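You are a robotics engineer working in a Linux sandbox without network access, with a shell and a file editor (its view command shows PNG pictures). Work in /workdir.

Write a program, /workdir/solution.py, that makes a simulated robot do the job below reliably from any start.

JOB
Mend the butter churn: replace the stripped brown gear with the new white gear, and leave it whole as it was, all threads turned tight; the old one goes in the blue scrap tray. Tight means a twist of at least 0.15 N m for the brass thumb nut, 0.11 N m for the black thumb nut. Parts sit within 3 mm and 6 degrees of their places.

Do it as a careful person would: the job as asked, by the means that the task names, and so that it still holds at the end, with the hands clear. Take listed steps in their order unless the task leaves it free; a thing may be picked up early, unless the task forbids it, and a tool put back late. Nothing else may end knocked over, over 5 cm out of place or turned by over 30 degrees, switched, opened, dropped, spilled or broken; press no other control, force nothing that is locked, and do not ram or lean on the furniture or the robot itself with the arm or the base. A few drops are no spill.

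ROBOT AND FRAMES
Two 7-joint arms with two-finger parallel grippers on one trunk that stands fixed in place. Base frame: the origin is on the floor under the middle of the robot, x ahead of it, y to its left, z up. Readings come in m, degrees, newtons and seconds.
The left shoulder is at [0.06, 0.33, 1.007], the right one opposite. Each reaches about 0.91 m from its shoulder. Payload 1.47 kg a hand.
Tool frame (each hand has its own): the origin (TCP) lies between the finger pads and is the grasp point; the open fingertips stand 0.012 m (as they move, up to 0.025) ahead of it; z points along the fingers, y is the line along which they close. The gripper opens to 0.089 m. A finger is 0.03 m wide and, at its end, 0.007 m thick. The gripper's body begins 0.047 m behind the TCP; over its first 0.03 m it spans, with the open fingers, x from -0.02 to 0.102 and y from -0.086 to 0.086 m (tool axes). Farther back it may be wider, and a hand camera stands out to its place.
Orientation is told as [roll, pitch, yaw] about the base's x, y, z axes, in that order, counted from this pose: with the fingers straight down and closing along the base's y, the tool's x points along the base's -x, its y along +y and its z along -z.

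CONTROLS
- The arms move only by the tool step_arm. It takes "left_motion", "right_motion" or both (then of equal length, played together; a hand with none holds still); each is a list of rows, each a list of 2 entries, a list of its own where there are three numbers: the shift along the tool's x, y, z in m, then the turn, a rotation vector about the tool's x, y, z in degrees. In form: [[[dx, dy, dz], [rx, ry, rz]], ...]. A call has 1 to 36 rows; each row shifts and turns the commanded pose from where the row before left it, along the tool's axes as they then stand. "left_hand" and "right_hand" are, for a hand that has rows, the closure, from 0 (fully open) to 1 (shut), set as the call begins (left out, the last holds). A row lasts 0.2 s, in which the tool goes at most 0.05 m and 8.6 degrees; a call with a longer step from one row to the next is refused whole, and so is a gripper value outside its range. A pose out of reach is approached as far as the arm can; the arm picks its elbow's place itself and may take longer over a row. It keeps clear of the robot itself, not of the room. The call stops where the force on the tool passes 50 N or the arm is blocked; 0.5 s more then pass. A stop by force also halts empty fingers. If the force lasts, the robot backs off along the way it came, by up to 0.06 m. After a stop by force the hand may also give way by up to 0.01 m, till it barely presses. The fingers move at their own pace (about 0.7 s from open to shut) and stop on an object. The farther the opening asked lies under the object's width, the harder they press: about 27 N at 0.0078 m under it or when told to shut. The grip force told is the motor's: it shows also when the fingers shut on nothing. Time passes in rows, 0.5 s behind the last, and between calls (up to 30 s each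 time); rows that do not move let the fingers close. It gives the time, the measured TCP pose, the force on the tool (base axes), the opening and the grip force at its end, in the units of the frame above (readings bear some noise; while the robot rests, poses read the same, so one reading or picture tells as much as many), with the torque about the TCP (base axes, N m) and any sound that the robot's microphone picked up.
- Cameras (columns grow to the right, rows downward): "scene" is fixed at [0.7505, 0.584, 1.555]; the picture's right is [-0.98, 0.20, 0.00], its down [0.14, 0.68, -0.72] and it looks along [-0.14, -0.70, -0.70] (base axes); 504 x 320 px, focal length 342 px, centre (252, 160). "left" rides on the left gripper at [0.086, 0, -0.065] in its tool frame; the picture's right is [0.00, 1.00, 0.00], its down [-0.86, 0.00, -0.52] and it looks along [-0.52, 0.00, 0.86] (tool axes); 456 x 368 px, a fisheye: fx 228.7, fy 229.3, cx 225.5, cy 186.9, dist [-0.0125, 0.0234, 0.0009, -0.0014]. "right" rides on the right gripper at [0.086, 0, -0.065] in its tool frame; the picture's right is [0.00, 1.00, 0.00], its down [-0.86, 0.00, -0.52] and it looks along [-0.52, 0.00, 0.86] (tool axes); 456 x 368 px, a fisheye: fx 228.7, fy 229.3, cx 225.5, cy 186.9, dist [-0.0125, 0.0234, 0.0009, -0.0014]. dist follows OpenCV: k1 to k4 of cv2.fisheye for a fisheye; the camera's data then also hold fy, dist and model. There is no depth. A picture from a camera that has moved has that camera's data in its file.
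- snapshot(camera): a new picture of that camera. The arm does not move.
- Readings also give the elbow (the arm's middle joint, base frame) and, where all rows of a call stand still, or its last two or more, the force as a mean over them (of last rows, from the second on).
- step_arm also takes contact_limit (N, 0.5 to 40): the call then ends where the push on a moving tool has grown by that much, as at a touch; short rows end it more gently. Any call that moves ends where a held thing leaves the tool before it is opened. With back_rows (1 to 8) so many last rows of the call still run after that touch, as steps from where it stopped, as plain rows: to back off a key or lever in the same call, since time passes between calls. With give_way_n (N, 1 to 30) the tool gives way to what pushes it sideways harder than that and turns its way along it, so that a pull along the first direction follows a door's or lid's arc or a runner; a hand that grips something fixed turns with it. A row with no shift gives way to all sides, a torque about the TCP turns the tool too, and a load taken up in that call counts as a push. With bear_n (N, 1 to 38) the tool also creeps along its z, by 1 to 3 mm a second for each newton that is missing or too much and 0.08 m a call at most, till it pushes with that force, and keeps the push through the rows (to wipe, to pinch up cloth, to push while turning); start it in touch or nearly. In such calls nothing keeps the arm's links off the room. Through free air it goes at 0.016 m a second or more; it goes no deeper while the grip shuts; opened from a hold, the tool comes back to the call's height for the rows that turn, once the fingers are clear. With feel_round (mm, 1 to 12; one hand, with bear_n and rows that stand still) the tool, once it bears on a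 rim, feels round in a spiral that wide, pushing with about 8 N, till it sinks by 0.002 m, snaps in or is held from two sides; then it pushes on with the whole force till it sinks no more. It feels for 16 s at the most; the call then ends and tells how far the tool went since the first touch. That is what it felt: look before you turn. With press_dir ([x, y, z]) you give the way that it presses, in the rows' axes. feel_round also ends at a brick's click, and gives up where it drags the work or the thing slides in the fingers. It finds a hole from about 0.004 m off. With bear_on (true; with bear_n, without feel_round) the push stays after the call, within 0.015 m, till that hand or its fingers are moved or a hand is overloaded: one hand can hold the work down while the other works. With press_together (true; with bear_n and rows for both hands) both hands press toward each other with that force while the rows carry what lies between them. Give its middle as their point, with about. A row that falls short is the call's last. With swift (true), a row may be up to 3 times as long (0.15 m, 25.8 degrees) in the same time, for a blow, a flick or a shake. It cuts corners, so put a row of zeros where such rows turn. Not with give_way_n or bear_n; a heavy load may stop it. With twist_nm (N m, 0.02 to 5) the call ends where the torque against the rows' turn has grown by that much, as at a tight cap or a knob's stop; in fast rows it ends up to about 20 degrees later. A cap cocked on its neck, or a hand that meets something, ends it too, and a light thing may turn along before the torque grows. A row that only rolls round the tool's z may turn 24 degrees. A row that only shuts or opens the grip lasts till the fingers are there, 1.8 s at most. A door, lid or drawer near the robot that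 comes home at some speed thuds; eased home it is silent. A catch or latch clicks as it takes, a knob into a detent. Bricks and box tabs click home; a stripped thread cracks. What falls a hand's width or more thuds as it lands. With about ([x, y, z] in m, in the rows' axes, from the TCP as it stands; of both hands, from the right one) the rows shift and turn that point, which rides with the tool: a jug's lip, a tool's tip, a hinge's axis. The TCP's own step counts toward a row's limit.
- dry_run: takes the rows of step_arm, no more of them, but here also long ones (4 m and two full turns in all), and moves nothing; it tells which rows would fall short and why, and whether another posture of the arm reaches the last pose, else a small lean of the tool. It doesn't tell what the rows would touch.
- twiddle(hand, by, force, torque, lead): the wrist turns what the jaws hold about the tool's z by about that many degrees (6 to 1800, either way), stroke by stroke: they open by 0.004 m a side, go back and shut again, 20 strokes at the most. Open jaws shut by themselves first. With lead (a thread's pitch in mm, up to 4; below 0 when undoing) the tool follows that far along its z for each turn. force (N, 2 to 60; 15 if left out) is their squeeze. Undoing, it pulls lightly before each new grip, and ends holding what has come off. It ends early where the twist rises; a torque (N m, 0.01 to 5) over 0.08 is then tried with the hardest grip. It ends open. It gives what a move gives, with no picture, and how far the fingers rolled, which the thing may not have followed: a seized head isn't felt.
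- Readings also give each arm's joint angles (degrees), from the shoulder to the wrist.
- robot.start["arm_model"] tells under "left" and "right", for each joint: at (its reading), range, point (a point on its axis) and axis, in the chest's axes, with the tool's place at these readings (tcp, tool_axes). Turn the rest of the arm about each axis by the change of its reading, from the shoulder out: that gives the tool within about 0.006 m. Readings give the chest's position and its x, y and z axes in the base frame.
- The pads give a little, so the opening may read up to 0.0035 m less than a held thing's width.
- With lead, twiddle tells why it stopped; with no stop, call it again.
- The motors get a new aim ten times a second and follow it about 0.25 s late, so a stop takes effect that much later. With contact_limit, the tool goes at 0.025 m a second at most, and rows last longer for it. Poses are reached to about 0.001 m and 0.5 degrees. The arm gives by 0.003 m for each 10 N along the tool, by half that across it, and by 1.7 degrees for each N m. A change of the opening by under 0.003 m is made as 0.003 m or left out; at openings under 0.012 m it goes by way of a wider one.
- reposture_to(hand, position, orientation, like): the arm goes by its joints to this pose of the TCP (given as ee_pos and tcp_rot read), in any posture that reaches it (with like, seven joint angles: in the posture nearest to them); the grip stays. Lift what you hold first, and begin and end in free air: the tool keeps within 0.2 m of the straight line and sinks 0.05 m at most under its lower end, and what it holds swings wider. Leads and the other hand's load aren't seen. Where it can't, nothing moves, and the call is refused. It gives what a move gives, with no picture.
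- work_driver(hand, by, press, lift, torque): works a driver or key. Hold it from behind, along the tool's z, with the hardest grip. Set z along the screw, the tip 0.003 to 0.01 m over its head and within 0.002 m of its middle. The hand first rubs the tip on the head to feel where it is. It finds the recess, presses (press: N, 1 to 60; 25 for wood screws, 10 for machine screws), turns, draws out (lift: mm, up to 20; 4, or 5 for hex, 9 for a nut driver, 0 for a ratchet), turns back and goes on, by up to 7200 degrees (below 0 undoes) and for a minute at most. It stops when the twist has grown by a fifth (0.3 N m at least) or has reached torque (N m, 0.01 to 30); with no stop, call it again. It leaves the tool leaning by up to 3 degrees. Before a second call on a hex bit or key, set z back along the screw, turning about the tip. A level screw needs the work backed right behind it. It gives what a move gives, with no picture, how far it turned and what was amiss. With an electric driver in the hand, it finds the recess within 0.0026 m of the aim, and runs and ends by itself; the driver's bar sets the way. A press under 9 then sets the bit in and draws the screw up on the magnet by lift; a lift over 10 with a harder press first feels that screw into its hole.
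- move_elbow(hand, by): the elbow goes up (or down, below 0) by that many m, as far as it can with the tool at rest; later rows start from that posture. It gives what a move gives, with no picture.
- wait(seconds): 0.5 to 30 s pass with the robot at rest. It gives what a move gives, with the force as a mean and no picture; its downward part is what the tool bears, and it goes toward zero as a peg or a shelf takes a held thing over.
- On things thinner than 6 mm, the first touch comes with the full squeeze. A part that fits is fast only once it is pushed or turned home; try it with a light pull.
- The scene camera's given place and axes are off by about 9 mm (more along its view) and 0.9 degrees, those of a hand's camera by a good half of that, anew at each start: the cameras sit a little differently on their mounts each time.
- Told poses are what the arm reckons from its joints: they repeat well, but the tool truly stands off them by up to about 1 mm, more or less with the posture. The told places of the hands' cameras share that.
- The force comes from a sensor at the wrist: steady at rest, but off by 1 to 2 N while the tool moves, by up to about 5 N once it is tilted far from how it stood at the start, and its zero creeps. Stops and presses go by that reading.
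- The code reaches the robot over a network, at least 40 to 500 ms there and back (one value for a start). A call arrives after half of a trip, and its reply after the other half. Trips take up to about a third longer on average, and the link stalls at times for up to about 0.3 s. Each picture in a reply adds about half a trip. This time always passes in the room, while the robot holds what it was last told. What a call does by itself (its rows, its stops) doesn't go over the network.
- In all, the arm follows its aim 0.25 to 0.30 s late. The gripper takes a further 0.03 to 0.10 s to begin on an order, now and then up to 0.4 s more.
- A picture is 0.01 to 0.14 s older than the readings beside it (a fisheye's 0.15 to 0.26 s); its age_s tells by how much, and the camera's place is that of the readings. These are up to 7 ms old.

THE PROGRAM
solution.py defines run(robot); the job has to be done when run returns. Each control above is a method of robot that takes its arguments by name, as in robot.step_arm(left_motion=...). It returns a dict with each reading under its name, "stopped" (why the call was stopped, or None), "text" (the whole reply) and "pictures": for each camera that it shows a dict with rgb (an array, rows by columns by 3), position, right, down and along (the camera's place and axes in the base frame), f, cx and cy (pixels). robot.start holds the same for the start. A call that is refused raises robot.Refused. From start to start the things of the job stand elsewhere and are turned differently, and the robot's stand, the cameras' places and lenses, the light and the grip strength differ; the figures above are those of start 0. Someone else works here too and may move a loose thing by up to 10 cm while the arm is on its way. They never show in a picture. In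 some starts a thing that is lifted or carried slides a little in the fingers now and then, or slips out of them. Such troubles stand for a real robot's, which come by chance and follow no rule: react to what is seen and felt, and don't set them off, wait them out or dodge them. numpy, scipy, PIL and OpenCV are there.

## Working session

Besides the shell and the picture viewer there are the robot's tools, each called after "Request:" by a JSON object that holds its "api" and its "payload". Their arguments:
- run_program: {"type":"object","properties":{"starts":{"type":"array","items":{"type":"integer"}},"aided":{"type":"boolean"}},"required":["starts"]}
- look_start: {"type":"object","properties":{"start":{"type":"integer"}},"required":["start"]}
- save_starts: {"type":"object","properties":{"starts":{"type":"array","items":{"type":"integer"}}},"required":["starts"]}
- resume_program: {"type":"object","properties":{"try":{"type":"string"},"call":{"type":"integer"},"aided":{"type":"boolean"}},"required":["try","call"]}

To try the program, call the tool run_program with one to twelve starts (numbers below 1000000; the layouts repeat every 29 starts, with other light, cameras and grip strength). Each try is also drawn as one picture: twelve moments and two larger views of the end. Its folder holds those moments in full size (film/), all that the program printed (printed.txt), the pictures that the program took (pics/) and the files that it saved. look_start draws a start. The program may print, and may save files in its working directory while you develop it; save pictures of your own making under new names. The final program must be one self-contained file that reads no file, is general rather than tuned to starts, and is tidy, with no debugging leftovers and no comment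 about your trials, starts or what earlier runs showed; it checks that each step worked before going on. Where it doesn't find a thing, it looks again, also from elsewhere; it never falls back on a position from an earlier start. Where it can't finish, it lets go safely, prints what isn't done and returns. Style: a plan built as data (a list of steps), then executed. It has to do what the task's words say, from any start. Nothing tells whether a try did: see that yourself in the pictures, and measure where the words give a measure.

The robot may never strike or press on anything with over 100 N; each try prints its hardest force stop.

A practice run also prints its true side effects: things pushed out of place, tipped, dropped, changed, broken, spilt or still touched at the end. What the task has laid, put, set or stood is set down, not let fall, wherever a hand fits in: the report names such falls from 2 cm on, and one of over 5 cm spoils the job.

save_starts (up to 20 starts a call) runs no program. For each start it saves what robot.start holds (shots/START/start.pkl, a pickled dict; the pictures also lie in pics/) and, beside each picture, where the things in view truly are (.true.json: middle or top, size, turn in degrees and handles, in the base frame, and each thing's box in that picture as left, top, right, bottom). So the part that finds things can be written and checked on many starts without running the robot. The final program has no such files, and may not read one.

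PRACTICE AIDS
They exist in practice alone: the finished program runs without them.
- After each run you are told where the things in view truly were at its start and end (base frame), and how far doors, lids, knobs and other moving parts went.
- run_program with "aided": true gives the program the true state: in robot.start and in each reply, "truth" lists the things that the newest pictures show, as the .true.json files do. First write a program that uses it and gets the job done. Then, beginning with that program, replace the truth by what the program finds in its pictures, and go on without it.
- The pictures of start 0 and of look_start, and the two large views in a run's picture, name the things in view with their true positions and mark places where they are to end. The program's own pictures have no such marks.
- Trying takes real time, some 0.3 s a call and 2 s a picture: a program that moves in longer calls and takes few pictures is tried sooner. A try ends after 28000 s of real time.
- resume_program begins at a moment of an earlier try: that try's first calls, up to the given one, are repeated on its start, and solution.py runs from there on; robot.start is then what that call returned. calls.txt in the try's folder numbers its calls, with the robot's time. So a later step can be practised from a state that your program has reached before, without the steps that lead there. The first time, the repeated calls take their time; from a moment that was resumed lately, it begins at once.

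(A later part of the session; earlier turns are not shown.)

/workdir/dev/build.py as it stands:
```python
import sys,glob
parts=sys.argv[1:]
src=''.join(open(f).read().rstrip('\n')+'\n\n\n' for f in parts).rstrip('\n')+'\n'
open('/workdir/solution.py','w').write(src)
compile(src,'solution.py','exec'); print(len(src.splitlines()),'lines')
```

```bash
cd /workdir && cat src/g_job.py
```

```text
# ---------------------------------------------------------------- handling things on the table

TILTS = (0.0, 8.0, 16.0, 24.0, 31.0, 38.0, 45.0)
RIGHTING = (-15.0, 60.0)        # the tilts at which a fallen part is picked up and set down
CLEAR = 0.016           # between a carried part and what it passes over
ASTRIDE = 0.012         # an opening for touching, which has room for the post
NEEDS = (ROOMY + 0.008, ROOMY, 2 * LEAST_GAP)       # room round a free spot, from the wished to the least


class Handler(Scout):
    """Picks things up and sets them down."""

    def seize(self, hand, thing):
        if "churn" in (thing.name, thing.where):
            hand.comply(6, opening=0.0)
        else:
            hand.grip(0.0)
        if abs(hand.opening - thing.width) > 0.003:
            self.release(hand, thing)
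            raise Trouble(f"the {hand.side} hand has missed the {thing.name}")

    def release(self, hand, thing, back=0.03):
        hand.grip(wide_for(thing))
        self.check(hand, hand.move(backed(hand.aim, back)))

    def come_down(self, hand, thing, pose, distance):
        """Brings the open fingers round a thing."""
        self.go(hand, backed(pose, distance), opening=wide_for(thing), settle=1)
        if hand.move(pose, step=0.005, contact_limit=5, settle=1):
            hand.move(backed(hand.aim, distance))
            raise Trouble(f"something is in the way of the fingers at the {thing.name}")

    def grasp(self, way, thing, need=LEAST_GAP):
        """The pose with which a thing on the table is taken, and the room there."""
        turns = ALL_ROUND if thing.round else self.turns_for(thing) if way == self.upright else np.array([0.0, 180.0])
        return self.room.grasp(way, thing, thing.place, need, turns + (0.0 if thing.round else thing.place[3]))

    def turns_for(self, thing):
        """The hand's yaws against a thing's own with which the wrist can have it on the churn."""
        seat = self.seat_of(thing)
        return np.array([turn for turn in (0.0, 180.0)
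                         if abs(wrap(seat[3] + turn - self.right.outward(seat))) <= WRIST_RANGE + 8])

    def pick(self, way, thing):
        hand = way.hand
        if not hand.calibrated:
            self.calibrate(hand, self.tray)
        pose, _ = self.grasp(way, thing)
        self.locate(hand, thing, None if pose is None else pose[3], 0.16)
        pose, _ = self.grasp(way, thing)
        if pose is None:
            raise Trouble(f"the {hand.side} hand can't get at the {thing.name}")
        self.come_down(hand, thing, pose, min(thing.height, 0.04) + 0.015)
        self.seize(hand, thing)
        if thing.pitch and not way.tilt:
            self.centre(hand, thing)
        hand.take(thing, way)
        hand.hold[1] = 0.0
        self.check(hand, hand.move(shifted(hand.aim, dz=0.025), step=0.0125))

    def centre(self, hand, nut):
        """Centres a nut between the fingers by a second grip across the first, where there is room to turn."""
        for turn in (90, -90, 60, -60):
            poses = sampled([hand.aim, shifted(hand.aim, yaw=turn)], 1.0, 5.0)
            at_elbow = hand.elbow_room(hand.reading("joint angles"), poses, self.room.wall)
            if min(self.room.access(hand, poses, nut).min(), at_elbow) > 2 * LEAST_GAP:
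                hand.grip(nut.width + 0.012)
                hand.roll(poses[-1, 3])
                self.seize(hand, nut)
                nut.place[:2] = hand.pose[:2]
                return

    def hover_over(self, hand, place, need=LEAST_GAP):
        """The pose that has the held thing a little over a place, if there is room and a way there."""
        pose, _ = self.room.grasp(hand.way, hand.held, place, need)
        if pose is None:
            return None
        pose = shifted(hand.pose_for(place, pose[3]), dz=hand.held.slack + CLEAR)
        return pose if self.room.route(hand, pose, hand.opening) else None

    def put(self, hand, place, where="table"):
        """Sets the held thing down by touch."""
        thing, pose = hand.held, self.hover_over(hand, place)
        if pose is None:
            raise Trouble(f"the {hand.side} hand can't get to the {where}")
        self.go(hand, pose)
        touched = hand.feel(-thing.slack - CLEAR - 0.008, 3, step=0.004)
        self.check(hand)
        rests = touched and hand.held_place[2] < place[2] + thing.slack + 0.002
        if not rests or (where == "tray" and not self.in_place(hand, self.tray)):
            hand.move(shifted(pose, dz=0.01))
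            raise Trouble(f"the {thing.name} doesn't come to rest where it should")
        hand.give_up(where)
        thing.place[2] = place[2]
        self.release(hand, thing, min(thing.height, 0.04) + 0.015)

    def free_spots(self, thing, near, *ways):
        """Spots where all these grips have room for a thing, and that room; roomy ones first."""
        for need, spot in product(NEEDS, self.room.spots(thing, near, ways)):
            if all(self.room.grasp(way, thing, spot, need)[1] for way in ways):
                yield spot, need

    def lay_aside(self, hand, near, *ways):
        """Sets what the hand holds on a free spot, from where its own grip and these others can take it again."""
        for spot, need in self.free_spots(hand.held, near, hand.way, *ways):
            if self.hover_over(hand, spot, need) is not None:
                return self.put(hand, spot)
        raise Trouble(f"there is no room for the {hand.held.name}")

    def ways(self, thing, place=None, need=LEAST_GAP):
        """The grips that can take a thing where it is, or else have it at a place, each with its merit."""
        merits, backs = {}, (0.0, 0.012) if thing.tall else (0.0,)
        for hand, tilt, back in product((self.right, self.left), TILTS, backs):
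            way = Grip(hand, tilt, back)
            _, room = self.grasp(way, thing, need) if place is None else self.room.grasp(way, thing, place, need)
            if room:
                merits[way] = 1000 * room - 0.3 * tilt - 600 * back - 4 * (not hand.calibrated)
        return merits

    def relay(self, thing, firsts, lasts):
        """The best short chain of grips from the first ones to the last, each sharing a spot with the next."""
        def meet(a, b):
            if (a, b) not in known:
                known[a, b] = any(self.free_spots(thing, thing.place, a, b))
            return known[a, b]

        known, bridges = {}, [[]] + [[Grip(self.right, tilt)] for tilt in TILTS[3::2]]
        ends = sorted(product(firsts, lasts), key=lambda ends: -firsts[ends[0]] - lasts[ends[1]])
        chains = [[a] for a, b in ends if a == b] + [[a, *bridge, b] for bridge in bridges for a, b in ends[:6]]
        for chain in chains:
            if all(map(meet, chain, chain[1:])):
                return chain
        raise Trouble(f"the {thing.name} can't be brought where it has to go")

    def hand_on(self, thing, chain, near):
        """Passes a thing along a chain of grips, by way of the table, till it stands ready for the last one."""
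        for way, following in zip(chain, chain[1:]):
            if thing.where != "hand":
                self.pick(way, thing)
            self.lay_aside(way.hand, near, following)

    def drag(self, thing):
        """Slides a flat thing as little as will let a grip take it; tells whether that could be done."""
        start, top = thing.place, point_of(thing.place, z=thing.face[1])
        for length, way in product((0.035, 0.06, 0.09, 0.13), heading(ALL_ROUND[::2])[:, :2]):
            thing.place = start + [*length * way, 0.0, 0.0]
            helps = self.room.read(self.room.inland, thing.place[None])[0] > 0.04 and self.ways(thing, need=ROOMY)
            thing.place = start
            for tilt, hand, turn in product(TILTS, (self.right, self.left), (0.0, 90.0, -90.0)) if helps else ():
                pose = tool_pose(top + 0.03 * UP, hand.outward(top) + turn, tilt)
                track = sampled([pose, shifted(pose, *length * way)], 0.008, 5.0)
                if self.room.gaps(hand, track, ASTRIDE, load_of(thing, start, pose), [thing]).min() > 0:
                    self.press_and_slide(hand, thing, pose, length * way)
                    return True
        return False

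    def press_and_slide(self, hand, thing, pose, shift):
        hand.grip(ASTRIDE)
        self.go(hand, shifted(pose, dz=0.015), settle=1)
        if not hand.feel(-0.03, 3):
            raise Trouble(f"the {thing.name} isn't felt")
        start = shifted(hand.aim, dz=-0.002)
        self.check(hand, hand.move(start, shifted(start, *shift), shifted(start, *shift, dz=0.02), step=0.006))
        thing.place[:2] += shift
        self.locate(hand, thing, height=0.16)

    def tip_back(self, thing, place):
        """Takes a part that lies with its top toward the place's yaw, and sets it down tipped back by the wrist.

        A part that the hands can't take that way round is only brought nearer.  Tells where it is then.
        """
        size = min(max(thing.radius, 0.7 * thing.height), 0.035)
        fallen = Thing(thing.name, (cylinder(2 * size, 0.0, 0.03),), (), True, grip_z=0.028, slack=0.03, place=place)
        hands, across = (self.right, self.left), place[3] + np.array([180.0, 168.0, 192.0])
        plans = [(Grip(hand, tilt), across, 0.035, RIGHTING[1]) for tilt in (RIGHTING[0], 0.0) for hand in hands]
        plans += [(Grip(hand, tilt), ALL_ROUND, min(2 * size, 0.06), tilt)
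                  for tilt in (*TILTS, RIGHTING[1] - 5) for hand in hands]
        for way, yaws, fallen.width, last_tilt in plans:
            hand, (pose, _) = way.hand, self.room.grasp(way, fallen, place, LEAST_GAP, yaws)
            if pose is not None:
                break
        else:
            raise Trouble(f"the {thing.name} lies out of reach")
        self.come_down(hand, fallen, pose, 0.05)
        if hand.grip(0.0) < 0.008:
            raise Trouble(f"the {hand.side} hand has missed the {thing.name}")
        fallen.width = hand.opening
        hand.take(fallen, Grip(hand, last_tilt))
        self.check(hand, hand.move(shifted(hand.aim, dz=0.04), step=0.0125))
        self.lay_aside(hand, place, *([self.upright] if hand is self.right else []))
        return fallen.place


# ---------------------------------------------------------------- the job

CHURN_MOVES = sorted(product((0.0, -0.04), (0.0, -0.05, 0.05), (0.0,), (0.0, -30.0, 30.0, -55.0, 55.0)),
                     key=lambda move: norm(move[:2]) + abs(move[3]) / 800)
THREAD_TURNS = 6.0      # from a nut's first catch to its seat
STROKE_RATE = 9.5       # degrees a row; slow enough for the hand to give way, so that the churn stands still


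class Job(Handler):
    """The steps of the repair.  Each can be begun again after trouble, from the state that the things are in."""

    def __init__(self, robot):
        super().__init__(robot)
        self.churn_home, self.crank_home = None, 0.0

    def get_ready(self):
        for hand in (self.left, self.right):
            hand.straighten()

    def take_measure(self):
        """Calibrates the right camera on the churn, and feels the churn's height."""
        views = self.calibrate(self.right, self.churn, free=(0, 1, 2, 3))
        place = self.churn.place + [0, 0, self.feel_top(self.things["black nut"], 0.03), 0]
        self.room.table_z = place[2]
        self.note(self.churn, fit(views, self.marks(self.churn), place, seen=[self.churn.place] * len(views))[0])
        self.read_table()
        self.read_crank()
        self.crank_home = self.crank_turn

    def feel_top(self, thing, doubt=0.012):
        """Touches a part on the churn with the fingertips, astride its post; tells how far it is above its seat."""
        hand = self.right
        top = point_of(self.seat_of(thing), *thing.face) + tips_ahead(ASTRIDE) * UP
        pose = tool_pose(top + doubt * UP, hand.wrist_yaw(top, hand.aim[3]))
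        self.go(hand, pose, ignore=[thing], settle=1)
        touched = hand.grip(ASTRIDE) < ASTRIDE + 0.004 and hand.feel(-2 * doubt, 2.5, step=0.0015)
        above = hand.pose[2] - top[2]
        hand.move(pose)
        if not touched:
            raise Trouble(f"the {thing.name} isn't felt")
        return above

    def read_crank(self):
        """Notes which way the crank points on the churn, from a view in which it lies across."""
        middle = self.right.outward(self.churn.place)
        view = self.locate(self.right, self.churn, middle + wrap(self.crank.place[3] + 90 - middle, 180.0))
        seat, marks = self.seat_of(self.crank), self.crank.marks
        cells = grid(seat - 0.1, seat + 0.1, 0.002, seat[2])
        _, place = search([view], marks, cells, np.arange(0.0, 360.0, 5.0), norm(cells - seat[:3]) < 0.002)
        place, _ = fit([view], marks, np.r_[seat[:3], place[3]], free=(3,))
        self.crank_turn = wrap(place[3] - self.churn.place[3])
        self.note(self.churn, self.churn.place)

    def seat_pose(self, thing, yaw, above=0.0):
        position = point_of(self.seat_of(thing), z=thing.grip_z + above)
        return tool_pose(position, self.right.wrist_yaw(position, yaw))

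    # ------------------------------------------------------------ taking apart

    def remove(self, name):
        thing = self.things[name]
        if thing.where == "churn":
            self.take_off(thing)
        for hand in (self.right, self.left):
            if hand.held is thing:
                self.lay_aside(hand, self.churn.place + [-0.03, -0.17, 0.0, 0.0])

    def scrap(self, name):
        """Takes a gear off the churn and stands it in the tray, by way of the table where the tray is far."""
        gear = self.things[name]
        if gear.where == "tray":
            return
        holder = self.left if self.left.held else self.right
        if gear.where == "hand":
            self.locate(holder, self.tray, height=0.22)
        firsts = {"churn": {self.upright: 0}, "hand": {holder.way: 0}}.get(gear.where) or self.ways(gear)
        chain = self.relay(gear, firsts, self.ways(gear, self.tray_floor()))
        hand = chain[-1].hand
        if gear.where == "churn":
            if len(chain) == 1:
                self.locate(hand, self.tray, height=0.22)
            self.take_off(gear)
        self.hand_on(gear, chain, self.tray.place)
        if gear.where == "table":
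            if hand.calibrated:
                self.locate(hand, self.tray, height=0.22)
            self.pick(chain[-1], gear)
        self.put(hand, self.tray_floor(), "tray")
        view = self.locate(hand, self.tray, height=0.22)
        gear.where = "lost"
        place = self.spot(gear, [view], self.round_about(self.tray, 0.09))
        if place is None or not self.in_tray(place):
            raise Trouble(f"the {gear.name} isn't seen in the tray")
        gear.where = "tray"

    def tray_floor(self):
        return self.tray.place + [0.0, 0.0, TRAY_FLOOR, 0.0]

    def in_tray(self, place):
        return self.tray.distance(place[:3] + TRAY_FLOOR * UP) < 0

    def take_off(self, thing):
        hand = self.right
        if thing is self.crank:
            self.read_crank()
        else:
            self.locate(hand, self.churn)
        seat = self.seat_of(thing)
        above = 0.0
        if thing.pitch:
            hand.set_elbow([self.seat_pose(thing, hand.outward(seat) + WRIST_RANGE)], self.room.wall)
            above = max(self.feel_top(thing), 0.0)
        yaw = hand.outward(seat) - 65.0 * bool(thing.pitch) if thing.round else seat[3] + self.turns_for(thing)[0]
        self.come_down(hand, thing, self.seat_pose(thing, yaw, above), min(thing.height, 0.035) + 0.004)
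        self.seize(hand, thing)
        if thing.pitch:
            self.unscrew(thing, above / thing.pitch)
        thing.place[2] = hand.pose[2] - thing.grip_z
        hand.take(thing, self.upright)
        start = hand.aim
        stuck = hand.feel(seat[2] + thing.lift + CLEAR - thing.place[2], 8, step=0.005)
        self.check(hand)
        if stuck:
            hand.move(start, step=0.005, contact_limit=8)
            hand.give_up("churn")
            self.release(hand, thing)
            raise Trouble(f"the {thing.name} doesn't come off")

    # ------------------------------------------------------------ threads

    def follow(self, nut):
        """Corrects a nut's place along the line on which the fingers have centred on it."""
        pose = self.right.pose
        line = heading(pose[3] + 90.0)
        nut.place[:3] += line * dot(pose[:3] - nut.place[:3], line)

    def regrip(self, nut, yaw, turns):
        """Takes a new hold of a nut that is so many turns from its seat; tells the wrist's twist without it."""
        hand = self.right
        self.follow(nut)
        nut.place[2] = self.seat_of(nut)[2] + max(turns, 0.0) * nut.pitch
        hand.grip(nut.width + 0.012)
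        hand.aim = hand.pose
        hand.move(np.r_[hand.aim[:2], nut.place[2] + nut.grip_z + 0.001, hand.aim[3:]])
        hand.roll(yaw)
        hand.move(tool_pose(point_of(nut.place, z=nut.grip_z + 0.001), yaw), settle=2)
        idle = hand.reading("ft_torque")[2]
        self.seize(hand, nut)
        self.follow(nut)
        return idle

    def on_thread(self):
        """Tugs lightly at the nut in the hand."""
        hand, start = self.right, self.right.aim
        fast = hand.feel(0.01, 3.5, step=0.0007)
        if fast:
            hand.move(start)
        return fast

    def unscrew(self, nut, turns):
        hand = self.right
        middle = hand.outward(hand.aim)
        while turns < 2 * THREAD_TURNS:
            self.regrip(nut, middle - WRIST_RANGE, turns)
            hand.roll(middle + WRIST_RANGE, STROKE_RATE, 3, give_way_n=1)
            turns += WRIST_RANGE / 180
            if turns > THREAD_TURNS - 1.5 and not self.on_thread():
                return
        self.release(hand, nut)
        raise Trouble(f"the {nut.name} doesn't come off its thread")

    def start_thread(self, nut):
        """Turns the held nut under a light push till its thread has caught."""
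        hand = self.right
        middle, start = hand.outward(hand.aim), hand.aim
        for _ in range(3):
            cocked = hand.roll(middle - WRIST_RANGE, STROKE_RATE, 3, give_way_n=1, bear_n=4, twist_nm=0.08)
            self.check(hand)
            if not cocked and self.on_thread():
                return
            hand.roll(middle + WRIST_RANGE, STROKE_RATE, 3, give_way_n=1)
        hand.feel(start[2] + 0.012 - hand.aim[2], 8)
        raise Trouble(f"the {nut.name} doesn't catch its thread")

    def screw_down(self, nut):
        hand, turns, spare = self.right, THREAD_TURNS - WRIST_RANGE / 180, 0.025
        middle = hand.outward(hand.aim)
        while turns > -4:
            self.regrip(nut, middle + WRIST_RANGE, turns)
            seated = hand.roll(middle - WRIST_RANGE, STROKE_RATE, 3, give_way_n=1, twist_nm=0.08)
            turns -= WRIST_RANGE / 180
            if seated:
                if self.tighten(nut, self.regrip(nut, middle + 60, turns)) >= nut.tight + spare:
                    return
                spare = max(spare - 0.01, 0.005)        # a weak grip slips soon over the twist asked for
        self.release(hand, nut)
        raise Trouble(f"the {nut.name} doesn't get tight")

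    def tighten(self, nut, idle):
        """Turns on in small steps till the twist is well over that asked for; tells what the wrist read twice.

        The hand bears down, so that the churn neither slides nor rocks, as long as the fingertips stay clear of it.
        """
        hand, twists, lowest = self.right, [0.0, 0.0], self.right.aim[2] - 0.0025
        while len(twists) < 15 and min(twists[-2:]) < nut.tight + 0.045 and hand.aim[2] > lowest:
            hand.roll(hand.aim[3] - 4, rate=2, settle=2, give_way_n=3, bear_n=4)
            twists.append(hand.reading("ft_torque")[2] - idle)
        hand.comply(4)
        return sorted(twists)[-2]

    # ------------------------------------------------------------ putting together

    def install(self, name):
        thing, hand = self.things[name], self.right
        self.remove(name)
        if thing is self.crank:
            self.square_gear()
        self.bring_near(thing)
        seat = self.seat_of(thing)
        self.locate(hand, self.churn, hand.outward(seat) + 45.0 * bool(thing.pitch) if thing.round
                    else seat[3] + self.turns_for(thing)[0])
        self.pick(self.upright, thing)
        self.insert(thing)
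        if thing.pitch:
            self.start_thread(thing)
            hand.give_up("churn")
            self.screw_down(thing)
        else:
            hand.comply(8, bear_n=6)
            hand.give_up("churn")
        self.note(self.churn, self.churn.place + np.r_[thing.place[:2] - self.seat_of(thing)[:2], 0.0, 0.0])
        self.release(hand, thing, min(thing.height, 0.025) + 0.014)
        if self.feel_top(thing) > 0.002:
            raise Trouble(f"the {thing.name} isn't down on its seat")

    def bring_near(self, thing):
        """Brings a part to where the upright right hand can take it."""
        def at_hand():
            return self.grasp(self.upright, thing, 2 * LEAST_GAP)[1]

        free = at_hand() or (self.ways(thing, need=ROOMY) if thing.tall else self.ways(thing) or self.drag(thing))
        if not free and self.cover.where != "churn":
            self.make_way(thing)
        if not at_hand():
            self.hand_on(thing, self.relay(thing, self.ways(thing), {self.upright: 0}), thing.place)

    def insert(self, thing):
        """Lowers the held thing into its seat.  Where it stands on the post, the likeliest other place is tried.

        After a near miss the hole's lead-in nudges the hand toward the right place.
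        """
        hand, seat = self.right, self.seat_of(thing)
        yaw = hand.outward(seat) + WRIST_RANGE * bool(thing.pitch) if thing.round else seat[3] - hand.hold[3]
        home = hand.pose_for(seat, hand.wrist_yaw(seat, yaw))
        self.go(hand, shifted(home, dz=thing.lift + CLEAR), settle=2)
        force, play, nudge = (3, 0.0006, 0.9) if thing.pitch else (9, 0.001, 0.5)
        offsets = grid([-0.005] * 2, [0.0051] * 2, 0.0001)[..., :2]
        belief = prior = bell(norm(offsets), 0.0014)
        top = thing.lift
        for _ in range(12):
            tried, idle = hand.pose[:2] - home[:2], hand.reading("force")[:2]
            touched = hand.feel(home[2] - 0.011 - hand.aim[2], force, step=0.002 if thing.pitch else 0.004)
            self.check(hand)
            height = hand.pose[2] - home[2]
            if not touched or height < -0.004:
                break
            if height < (top - thing.lift + THREAD_TURNS * thing.pitch + 0.0015 if thing.pitch else thing.slack):
                return
            if height > top + 0.002:        # it has slid in the fingers: it may have been in the hole before
                top, belief = height, prior
            miss = norm(offsets - tried)
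            lead_in = nudge * unit(offsets - tried) * ramp(miss, 0.0021, 0.0015)[..., None]
            agreement = bell(norm(hand.reading("force")[:2] - idle - lead_in), 0.35)
            belief = belief * (0.05 + ramp(miss, 0.7 * play, 1.4 * play)) * (0.1 + agreement)
            chance = ndimage.gaussian_filter(belief, 0.6 * play / 0.0001)
            offset = offsets[np.unravel_index(np.argmax(chance), chance.shape)]
            self.check(hand, hand.move(shifted(home, *tried, dz=top + 0.005), step=0.01, settle=1))
            self.check(hand, hand.move(shifted(home, *offset, dz=top + 0.005), settle=2))
        hand.feel(home[2] + top + CLEAR - hand.aim[2], 8, step=0.005)
        raise Trouble(f"the {thing.name} doesn't go on")

    def square_gear(self):
        """Turns the gear's square so that its flats lie as the crank's will."""
        hand, gear = self.right, self.things["white gear"]
        self.locate(hand, self.churn)
        self.crank_turn = self.crank_home
        seat = self.seat_of(gear)
        yaw = hand.outward(seat) + wrap(self.seat_of(self.crank)[3] - hand.outward(seat), 90.0)
        pose = tool_pose(point_of(seat, z=SQUARE.bottom + 0.002 + tips_ahead(SQUARE.width)), yaw)
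        self.come_down(hand, gear, pose, 0.03)
        if hand.grip(0.0) > SQUARE.width + 0.0015:
            hand.grip(0.032)
            hand.roll(yaw + 40)
            hand.grip(0.0)
            hand.roll(yaw, rate=10)
        flat = abs(hand.opening - SQUARE.width) < 0.0015
        self.release(hand, gear)
        if not flat:
            raise Trouble("the fingers don't find the flats of the gear")

    def point_crank(self):
        """Turns the crank back by its hub if it no longer points as it did."""
        hand, crank = self.right, self.crank
        for _ in range(3):
            self.read_crank()
            off = wrap(self.crank_turn - self.crank_home)
            if abs(off) < 4:
                return
            self.come_down(hand, crank, self.seat_pose(crank, crank.place[3] + self.turns_for(crank)[0]), 0.04)
            self.seize(hand, crank)
            hand.roll(hand.aim[3] - off, STROKE_RATE, 3, give_way_n=1, twist_nm=0.1)
            self.release(hand, crank, 0.04)
        raise Trouble("the crank doesn't point as it did")

    # ------------------------------------------------------------ moving the churn

    def make_way(self, thing):
        """Moves the open churn as little as will do, if it is what keeps the hands from a thing."""
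        churn, start = self.churn, self.churn.place
        for place in start + CHURN_MOVES[1:]:
            churn.place = place
            helps = self.churn_fits() and self.ways(thing, need=ROOMY)
            churn.place = start
            if helps:
                self.churn_home = start if self.churn_home is None else self.churn_home
                return self.shift_churn(place)

    def churn_fits(self):
        """Whether the churn stands free on the table where it is noted, with its post in reach."""
        points = placed(self.churn.shell(0.01), self.churn.place)
        others = [thing for thing in self.room.standing([self.churn]) if thing.where != "churn"]
        over_post = self.seat_pose(self.things["black nut"], 180.0, 0.025)
        return (self.room.read(self.room.inland, points).min() > 0.01
                and all(other.distance(points).min() > MARGIN for other in others)
                and self.right.limbs(over_post[None])[0][0] > 0)

    def shift_churn(self, place):
        """Lifts the churn by its housing, just clear of the table, and stands it at a place close by."""
        hand, churn = self.right, self.churn
        self.locate(hand, churn)
        move = np.r_[place[:3] - churn.place[:3], wrap(place[3] - churn.place[3])]
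        yaw = hand.outward(place) + wrap(place[3] - move[3] / 2 - hand.outward(place), 180.0) - move[3] / 2
        self.come_down(hand, churn, tool_pose(point_of(churn.place, z=churn.grip_z), yaw), 0.05)
        self.seize(hand, churn)
        start, end = hand.aim, shifted(hand.aim, *move)
        stopped = hand.move(shifted(start, dz=0.009), shifted(end, dz=0.009), end, step=0.003, turn=3.0)
        self.note(churn, churn.place + (hand.aim - start)[:4] * [1, 1, 0, 1])
        self.release(hand, churn, 0.05)
        self.check(hand, stopped)

    def restore_churn(self):
        if self.churn_home is not None:
            self.shift_churn(self.churn_home)
            self.churn_home = None

    # ------------------------------------------------------------ after trouble, and at the end

    def recover(self):
        """Looks for what has slipped out of a hand, and at the parts that it may have hit."""
        for thing in self.things.values():
            if thing.where == "lost":
                self.let_go()
                self.retrieve(thing)
                for other in self.room.standing([thing, self.churn]):
                    if thing.where == other.where == "table" and norm(other.place[:2] - thing.place[:2]) < 0.12:
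                        self.locate(self.hand_near(other), other, height=0.16)

    def retrieve(self, thing):
        """Takes a part that has dropped back onto its seat; one that has fallen further is stood on its foot."""
        if norm(thing.place[:2] - self.seat_of(thing)[:2]) < 0.006:
            thing.where = "churn"
            self.note(self.churn, self.churn.place)
            with suppress(Trouble):
                return self.take_off(thing)
        thing.where, thing.place[2], top = "lost", self.room.table_z, 0.0
        for _ in range(6):
            lie, place = self.lie_of(thing)
            scrapped = self.in_tray(place) and thing.name == "brown gear"
            if lie is None or scrapped:
                thing.where = "tray" if scrapped else "table"
                return
            if thing.pitch:     # both ends look alike, so it is tipped on the way that it was tipped before
                place[3] = top + wrap(place[3] - top, 180.0) * (lie.tip < 180)
            thing.place = self.tip_back(thing, place)
            top = thing.place[3]
        raise Trouble(f"the {thing.name} can't be stood up")

    def empty_hands(self):
        for hand in (self.left, self.right):
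            if hand.held:
                self.lay_aside(hand, hand.aim)

    def let_go(self):
        """Lowers what a hand still holds till it rests on something, and opens the fingers."""
        for hand in (self.left, self.right):
            if hand.held:
                hand.feel(self.room.table_z - 0.01 - hand.held_place[2], 3, step=0.005)
                hand.give_up("table")
            if hand.reading("grip_force") > 5:
                hand.grip(hand.opening + 0.02)
                hand.feel(0.03, 5, step=0.005)

    def clear_hands(self):
        for hand in (self.left, self.right):
            self.go(hand, hand.rest)
```

```bash
cd /workdir && python3 dev/build.py src/*.py && cp -r src /tmp/src_v057 && mkdir -p dev/keep && cp solution.py dev/keep/clean_v057.py && cat dev/upsets.py dev/fake.py
```

```text
1694 lines
# planner-level test: parts that are moved or fall.  usage: upsets.py MODE N [PART]
import os; os.environ['OMP_NUM_THREADS']=os.environ['OPENBLAS_NUM_THREADS']='1'
__name__='x'; exec(open('/workdir/dev/fake.py').read()); __name__='__main__'
from multiprocessing import Pool
cv2.setNumThreads(1)
def free(job,thing,place,gap):
    pts=placed(thing.shell(0.008),place)
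    return job.room.read(job.room.inland,place[None])[0]>0.015 and all(o.distance(pts).min()>gap for o in job.room.standing([thing]) if o.where!='churn')
class UpsetJob(FakeJob):
    upset=None; lying=None; info=''
    def locate(self,hand,thing,yaw=None,height=0.19):
        u=self.upset
        if u and u[0]=='move' and u[1]==thing.name and thing.where=='table':
            self.upset=None
            for _ in range(50):
                p=thing.place+np.r_[self.rng.uniform(0.055,0.1)*heading(self.rng.uniform(0,360))[:2],0,0]
                if free(self,thing,p,0.03) and min(norm(p[:2]-h.shoulder[:2]) for h in (self.left,self.right))<max(0.8,min(norm(thing.place[:2]-h.shoulder[:2]) for h in (self.left,self.right))):
                    self.moves[thing.name]=p; self.info=f'moved to {p[:2].round(3)}'; break
        return FakeJob.locate(self,hand,thing,yaw,height)
    def go(self,hand,goal,opening=None,ignore=(),settle=0):
        u=self.upset; thing=hand.held
        if u and u[0]=='fall' and thing and u[1]==thing.name and norm(goal[:3]-hand.aim[:3])>0.06 and self.rng.random()<0.7:
            self.upset=None
            path=self.room.route(hand,goal,hand.opening,ignore); poses=sampled([hand.aim,*path],0.01,4.0); k=self.rng.integers(0,len(poses))
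            hand.move(*poses[:k:3],poses[k]); at=hand.held_place; h=at[2]-0.74
            hand.move(poses[min(k+5,len(poses)-1)]); hand.give_up('lost'); hand.grip(wide_for(thing))
            lying=bool(thing.lies) and self.rng.random()<min(0.6,4*h)
            for n in range(200):
                p=np.r_[at[:2]+self.rng.normal(0,0.005+0.15*h+0.001*n,2),0.74,self.rng.uniform(0,360)]
                if free(self,thing,p,0.003+0.012*lying): break
            self.true=p; self.lying=thing.lies[0] if lying else None
            self.info=f"fell to {p[:2].round(3)} {'lying %.0f'%p[3] if lying else 'flat'}"
            raise Trouble('slip')
        try: return FakeJob.go(self,hand,goal,opening,ignore,settle)
        except Trouble:
            self.why=('route' if self.room.route(hand,goal,max(hand.opening,opening or 0),ignore) is None else 'elbow',hand.aim.round(2),goal.round(2),self.room.gaps(hand,np.array([hand.aim,goal]),max(hand.opening,opening or 0),hand.load,ignore)); raise
    def retrieve(self,thing):
        if self.true is not None: thing.place,self.true=self.true,None
        return FakeJob.retrieve(self,thing)
    def lie_of(self,thing):
        self.locate(self.hand_near(thing),thing,height=0.16); return self.lying,thing.place.copy()
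    def tip_back(self,thing,place):
        self.tilt0=None; r=FakeJob.tip_back(self,thing,place)
        if self.tilt0 is not None and self.tilt1-self.tilt0>50: self.lying=None
        self.notes.append(f'tip{self.tilt0}>{self.tilt1}'); return r
    def come_down(self,hand,thing,pose,distance):
        FakeJob.come_down(self,hand,thing,pose,distance); self.tilt0=round(float(-pose[4:]@heading(pose[3])[:2])); self.robot.width=max(thing.width*0.6,0.02)
    def put(self,hand,place,where='table'):
        self.tilt1=hand.way.tilt; FakeJob.put(self,hand,place,where)
    true=None
_grip=Hand.grip
def _g(self,opening): return _grip(self,opening if opening>0 else self.robot.width)
Hand.grip=_g
def _feel(self,dz,force,step=0.003):
    f=sys._getframe(1).f_code.co_name
    over={'put':-dz-(self.held.slack+CLEAR if self.held else 0),'insert':0.011,'feel_top':0.012,'press_and_slide':0.01}.get(f,0)
    self.move(shifted(self.aim,dz=dz+over)); return over>0
Hand.feel=_feel
def steps(job,entries):
    for title,step,*a in entries:
        errs=[]
        for _ in range(4):
            try: job.recover(); getattr(UpsetJob,step.__name__)(job,*a); break
            except Trouble as e:
                errs.append(str(e))
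                if os.environ.get('W'): builtins.print('   ',job.info,e,'>'.join(f.name for f in traceback.extract_tb(e.__traceback__)[1:] if f.name!='go'),getattr(job,'why',''))
        else: return f'{title}: {errs[-1]}'
def one(a):
    s,d=a; job=fake_job(s,d); job.__class__=UpsetJob; job.calibrate(job.right,job.churn); out=[]
    for i,entry in list(enumerate(PLAN))[3:]:
        if len(entry)>2 and (MODE=='fall' or i>=7):
            for n in range(N):
                if CASES and f'{s}/{KEY[entry[1:]]}/{n}' not in CASES: continue
                j=copy.deepcopy(job); j.rng=np.random.default_rng([int(s),KEY[entry[1:]],n]); j.upset=(MODE,entry[2]); j.notes=[]; t=time.time()
                later=[e for e in PLAN[i+1:] if e[2:]==entry[2:]]
                try: err=steps(j,[entry]); 
                except Exception: err=traceback.format_exc()
                if not err and later and not j.upset:
                    k=PLAN.index(later[0])
                    try: err=steps(j,PLAN[i+1:k+1] if N<0 else [later[0]] if False else [e for e in PLAN[i+1:k+1]][-1:]) if False else probe(j,entry[2])
                    except Exception: err=traceback.format_exc()
                if not err and j.churn_home is not None:
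                    err=steps(j,[('restore',Job.restore_churn)])
                if j.upset is None and j.info:
                    out.append((entry[2],bool(err),f'{s}/{KEY[entry[1:]]}/{n} {j.info} churn {j.churn.place[:2].round(2)} {j.notes and [x for x in j.notes if x[0]!="E"][:7]} {err} {time.time()-t:.0f}s'))
                    if err: cv2.imwrite(f'/tmp/ups/{s}_{i}_{n}.png',top_view(j,f'{s} {i} {n} {entry[2]}',extra=[j.things[entry[2]].place]))
        assert not steps(job,[entry])
    return out
def probe(j,name):
    """can the part that was taken off be fetched again?"""
    for _ in range(3):
        try: j.bring_near(j.things[name]); j.pick(j.upright,j.things[name]); j.lay_aside(j.right,j.churn.place+[-0.03,-0.17,0,0]); return None
        except Trouble as e: err=f'later: {e}'
    return err
KEY={(Job.remove,'black nut'):3,(Job.remove,'crank'):4,(Job.remove,'brass nut'):5,(Job.remove,'cover'):6,(Job.scrap,'brown gear'):7,(Job.install,'white gear'):8,(Job.install,'cover'):10,(Job.install,'brass nut'):12,(Job.install,'crank'):13,(Job.install,'black nut'):14}
CASES=sys.argv[3:]; MODE,N=sys.argv[1],int(sys.argv[2]); os.system('rm -rf /tmp/ups; mkdir /tmp/ups')
with Pool(2) as P: R=sum(P.map(one,[a for a in logs() if not CASES or any(c.startswith(a[0]+'/') for c in CASES)],1),[])
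open('/tmp/ups.txt','w').write('\n'.join(r[2] for r in R))
for name in sorted({r[0] for r in R}): builtins.print(name,sum(r[1] for r in R if r[0]==name),'of',sum(r[0]==name for r in R))
for r in R:
    if r[1] or CASES: builtins.print(r[2].replace("'",""))
# kinematic stand-in for the robot: tests the planner on the logged tables
exec(open('/workdir/dev/env.py').read())
import copy, traceback, builtins
def print(*a,**k):
    if k or os.environ.get('V'): builtins.print(*a,**k)
class Refused(Exception): pass
class Fake:
    Refused=Refused
    def __init__(self,start):
        self.start=start; self.calls=0; self.rows=0; self.least=1; self.job=None; self.reply=dict(start,stopped=None,text='')
    def set(self,side,pos,axes):
        self.reply=dict(self.reply); self.reply[side+'_ee_pos']=list(pos)
        self.reply[side+'_tcp_rot']=list(Rotation.from_matrix(axes@FINGERS_DOWN).as_euler('xyz',degrees=True))
    def get(self,side):
        return np.array(self.reply[side+'_ee_pos']),Rotation.from_euler('xyz',self.reply[side+'_tcp_rot'],degrees=True).as_matrix()@FINGERS_DOWN
    def reposture_to(self,hand,position,orientation,like):
        self.set(hand,position,Rotation.from_euler('xyz',orientation,degrees=True).as_matrix()@FINGERS_DOWN)
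        if self.job and self.calls: self.job.notes.append(f"E{hand[0]}{self.reply[hand+'_joint angles'][2]:.0f}>{like[2]:.0f}")
        self.reply[hand+'_joint angles']=list(like); return self.reply
    def step_arm(self,**k):
        side='left' if 'left_motion' in k else 'right'; pos,axes=self.get(side); self.calls+=1; h=getattr(self.job,side); j=np.array(self.reply[side+'_joint angles'],float)
        for s,r in k[side+'_motion']:
            pos=pos+axes@s; axes=axes@turned(np.array(r)); self.rows+=1
            for _ in range(2):
                P,A,tcp,miss=h.chain(j,pose_of(pos,axes,0.0)); J=np.c_[np.cross(A,tcp-P),A]; j=j+np.degrees(J@np.linalg.solve(J.T@J+0.0004*np.eye(6),miss))
            if side=='right' and self.job.room.wall: self.least=min(self.least,(P+BULGE[0]*h.sign*A)[[3,5],1].min()-BULGE[1]-self.job.room.wall)
        self.set(side,pos,axes)
        self.reply[side+'_joint angles']=list(j)
        if side+'_hand' in k: self.reply[side+'_gripper_width']=(1-k[side+'_hand'])*FULL_OPENING
        return self.reply
def _feel(self,dz,force,step=0.003):
    over={'put':0.008,'insert':0.011,'feel_top':0.012}.get(sys._getframe(1).f_code.co_name,0)
    self.move(shifted(self.aim,dz=dz+over)); return over>0
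Hand.feel=_feel
class FakeJob(Job):
    notes=None
    def seize(self,hand,thing): hand.grip(thing.width)
    def locate(self,hand,thing,yaw=None,height=0.19):
        for _ in range(2):
            points=placed(np.vstack([m.solid.shell(0.012) for m in self.marks(thing) if m.edge]),thing.place)
            self.go(hand,self.room.viewpoint(hand,thing,points,hand.outward(thing.place) if yaw is None else yaw,height),settle=1)
            if thing.name not in self.moves: break
            self.note(thing,self.moves.pop(thing.name))
    def calibrate(self,hand,thing,free=None):
        for turn,height in ((0,0.3),(-80,0.19),(0,0.17),(80,0.19)): self.locate(hand,thing,hand.outward(thing.place)+turn,height)
        hand.calibrated=True
    def in_place(self,hand,thing): return True
    def spot(self,thing,views,cells,least=0): return thing.place
    def read_crank(self): self.locate(self.right,self.churn)
    def start_thread(self,nut): pass
    def unscrew(self,nut,turns): self.right.roll(self.right.outward(self.right.aim)+WRIST_RANGE)
    def screw_down(self,nut): self.right.roll(self.right.outward(self.right.aim)+30)
    def square_gear(self): pass
    def shift_churn(self,place):
        if norm(place-self.churn.place)>0.01: self.notes.append(f'churn{(place-self.churn.place)[[0,1,3]]}')
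        Job.shift_churn(self,place)
    def pick(self,way,thing):
        room=self.grasp(way,thing)[1]
        Job.pick(self,way,thing)
        if way!=self.upright or room<0.012: self.notes.append(f'{thing.name[:5]}:{way.hand.side[0]}{way.tilt:.0f}{"+"*bool(way.back)}/{room*1000:.0f}')
_cache={}
def fake_job(s,d):
    L=d['log']; robot=Fake(d['start']); job=FakeJob(robot); job.notes=[]; job.moves={}; robot.job=job
    job.get_ready()
    job.room.table_z=L[3]['table_z']
    for n,t in (('churn','churn'),('tray','churn scrap'),('white gear','new white gear')):
        p=true_place(L,t); job.note(job.things[n],p if p is not None else L[-1]['things'][n][1])
    job.room.map_table([View(e['pic'],np.zeros(7)) for e in L[:3]]); job.room.table_z=0.74
    for y in (-0.33,-0.11,0.11): job.right.move(tool_pose(np.array([0.57,y,1.147]),180.0,30.0))
    return job
def play(s,d,verbose=False,prep=None):
    job=fake_job(s,d); t=time.time()
    if prep: prep(job)
    try:
        title='calibrate'; job.calibrate(job.right,job.churn)
        for title,step,*a in PLAN[3:]: getattr(FakeJob,step.__name__)(job,*a)
        r='ok'
    except Trouble as e:
        r=f'FAIL {title}: {e}'
        if verbose: traceback.print_exc()
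    return job,f'{s} L{int(s)%29} {r} {job.notes} rows {job.robot.rows} least {job.robot.least:.3f} {time.time()-t:.0f}s'
if __name__=='__main__' and len(sys.argv)>1:
    for s,d in logs():
        if sys.argv[1]=='all' or s in sys.argv[1:] or sys.argv[1]==f'%{int(s)%2}': print(play(s,d,len(sys.argv)==2 and sys.argv[1].isdigit())[1],flush=True)
```

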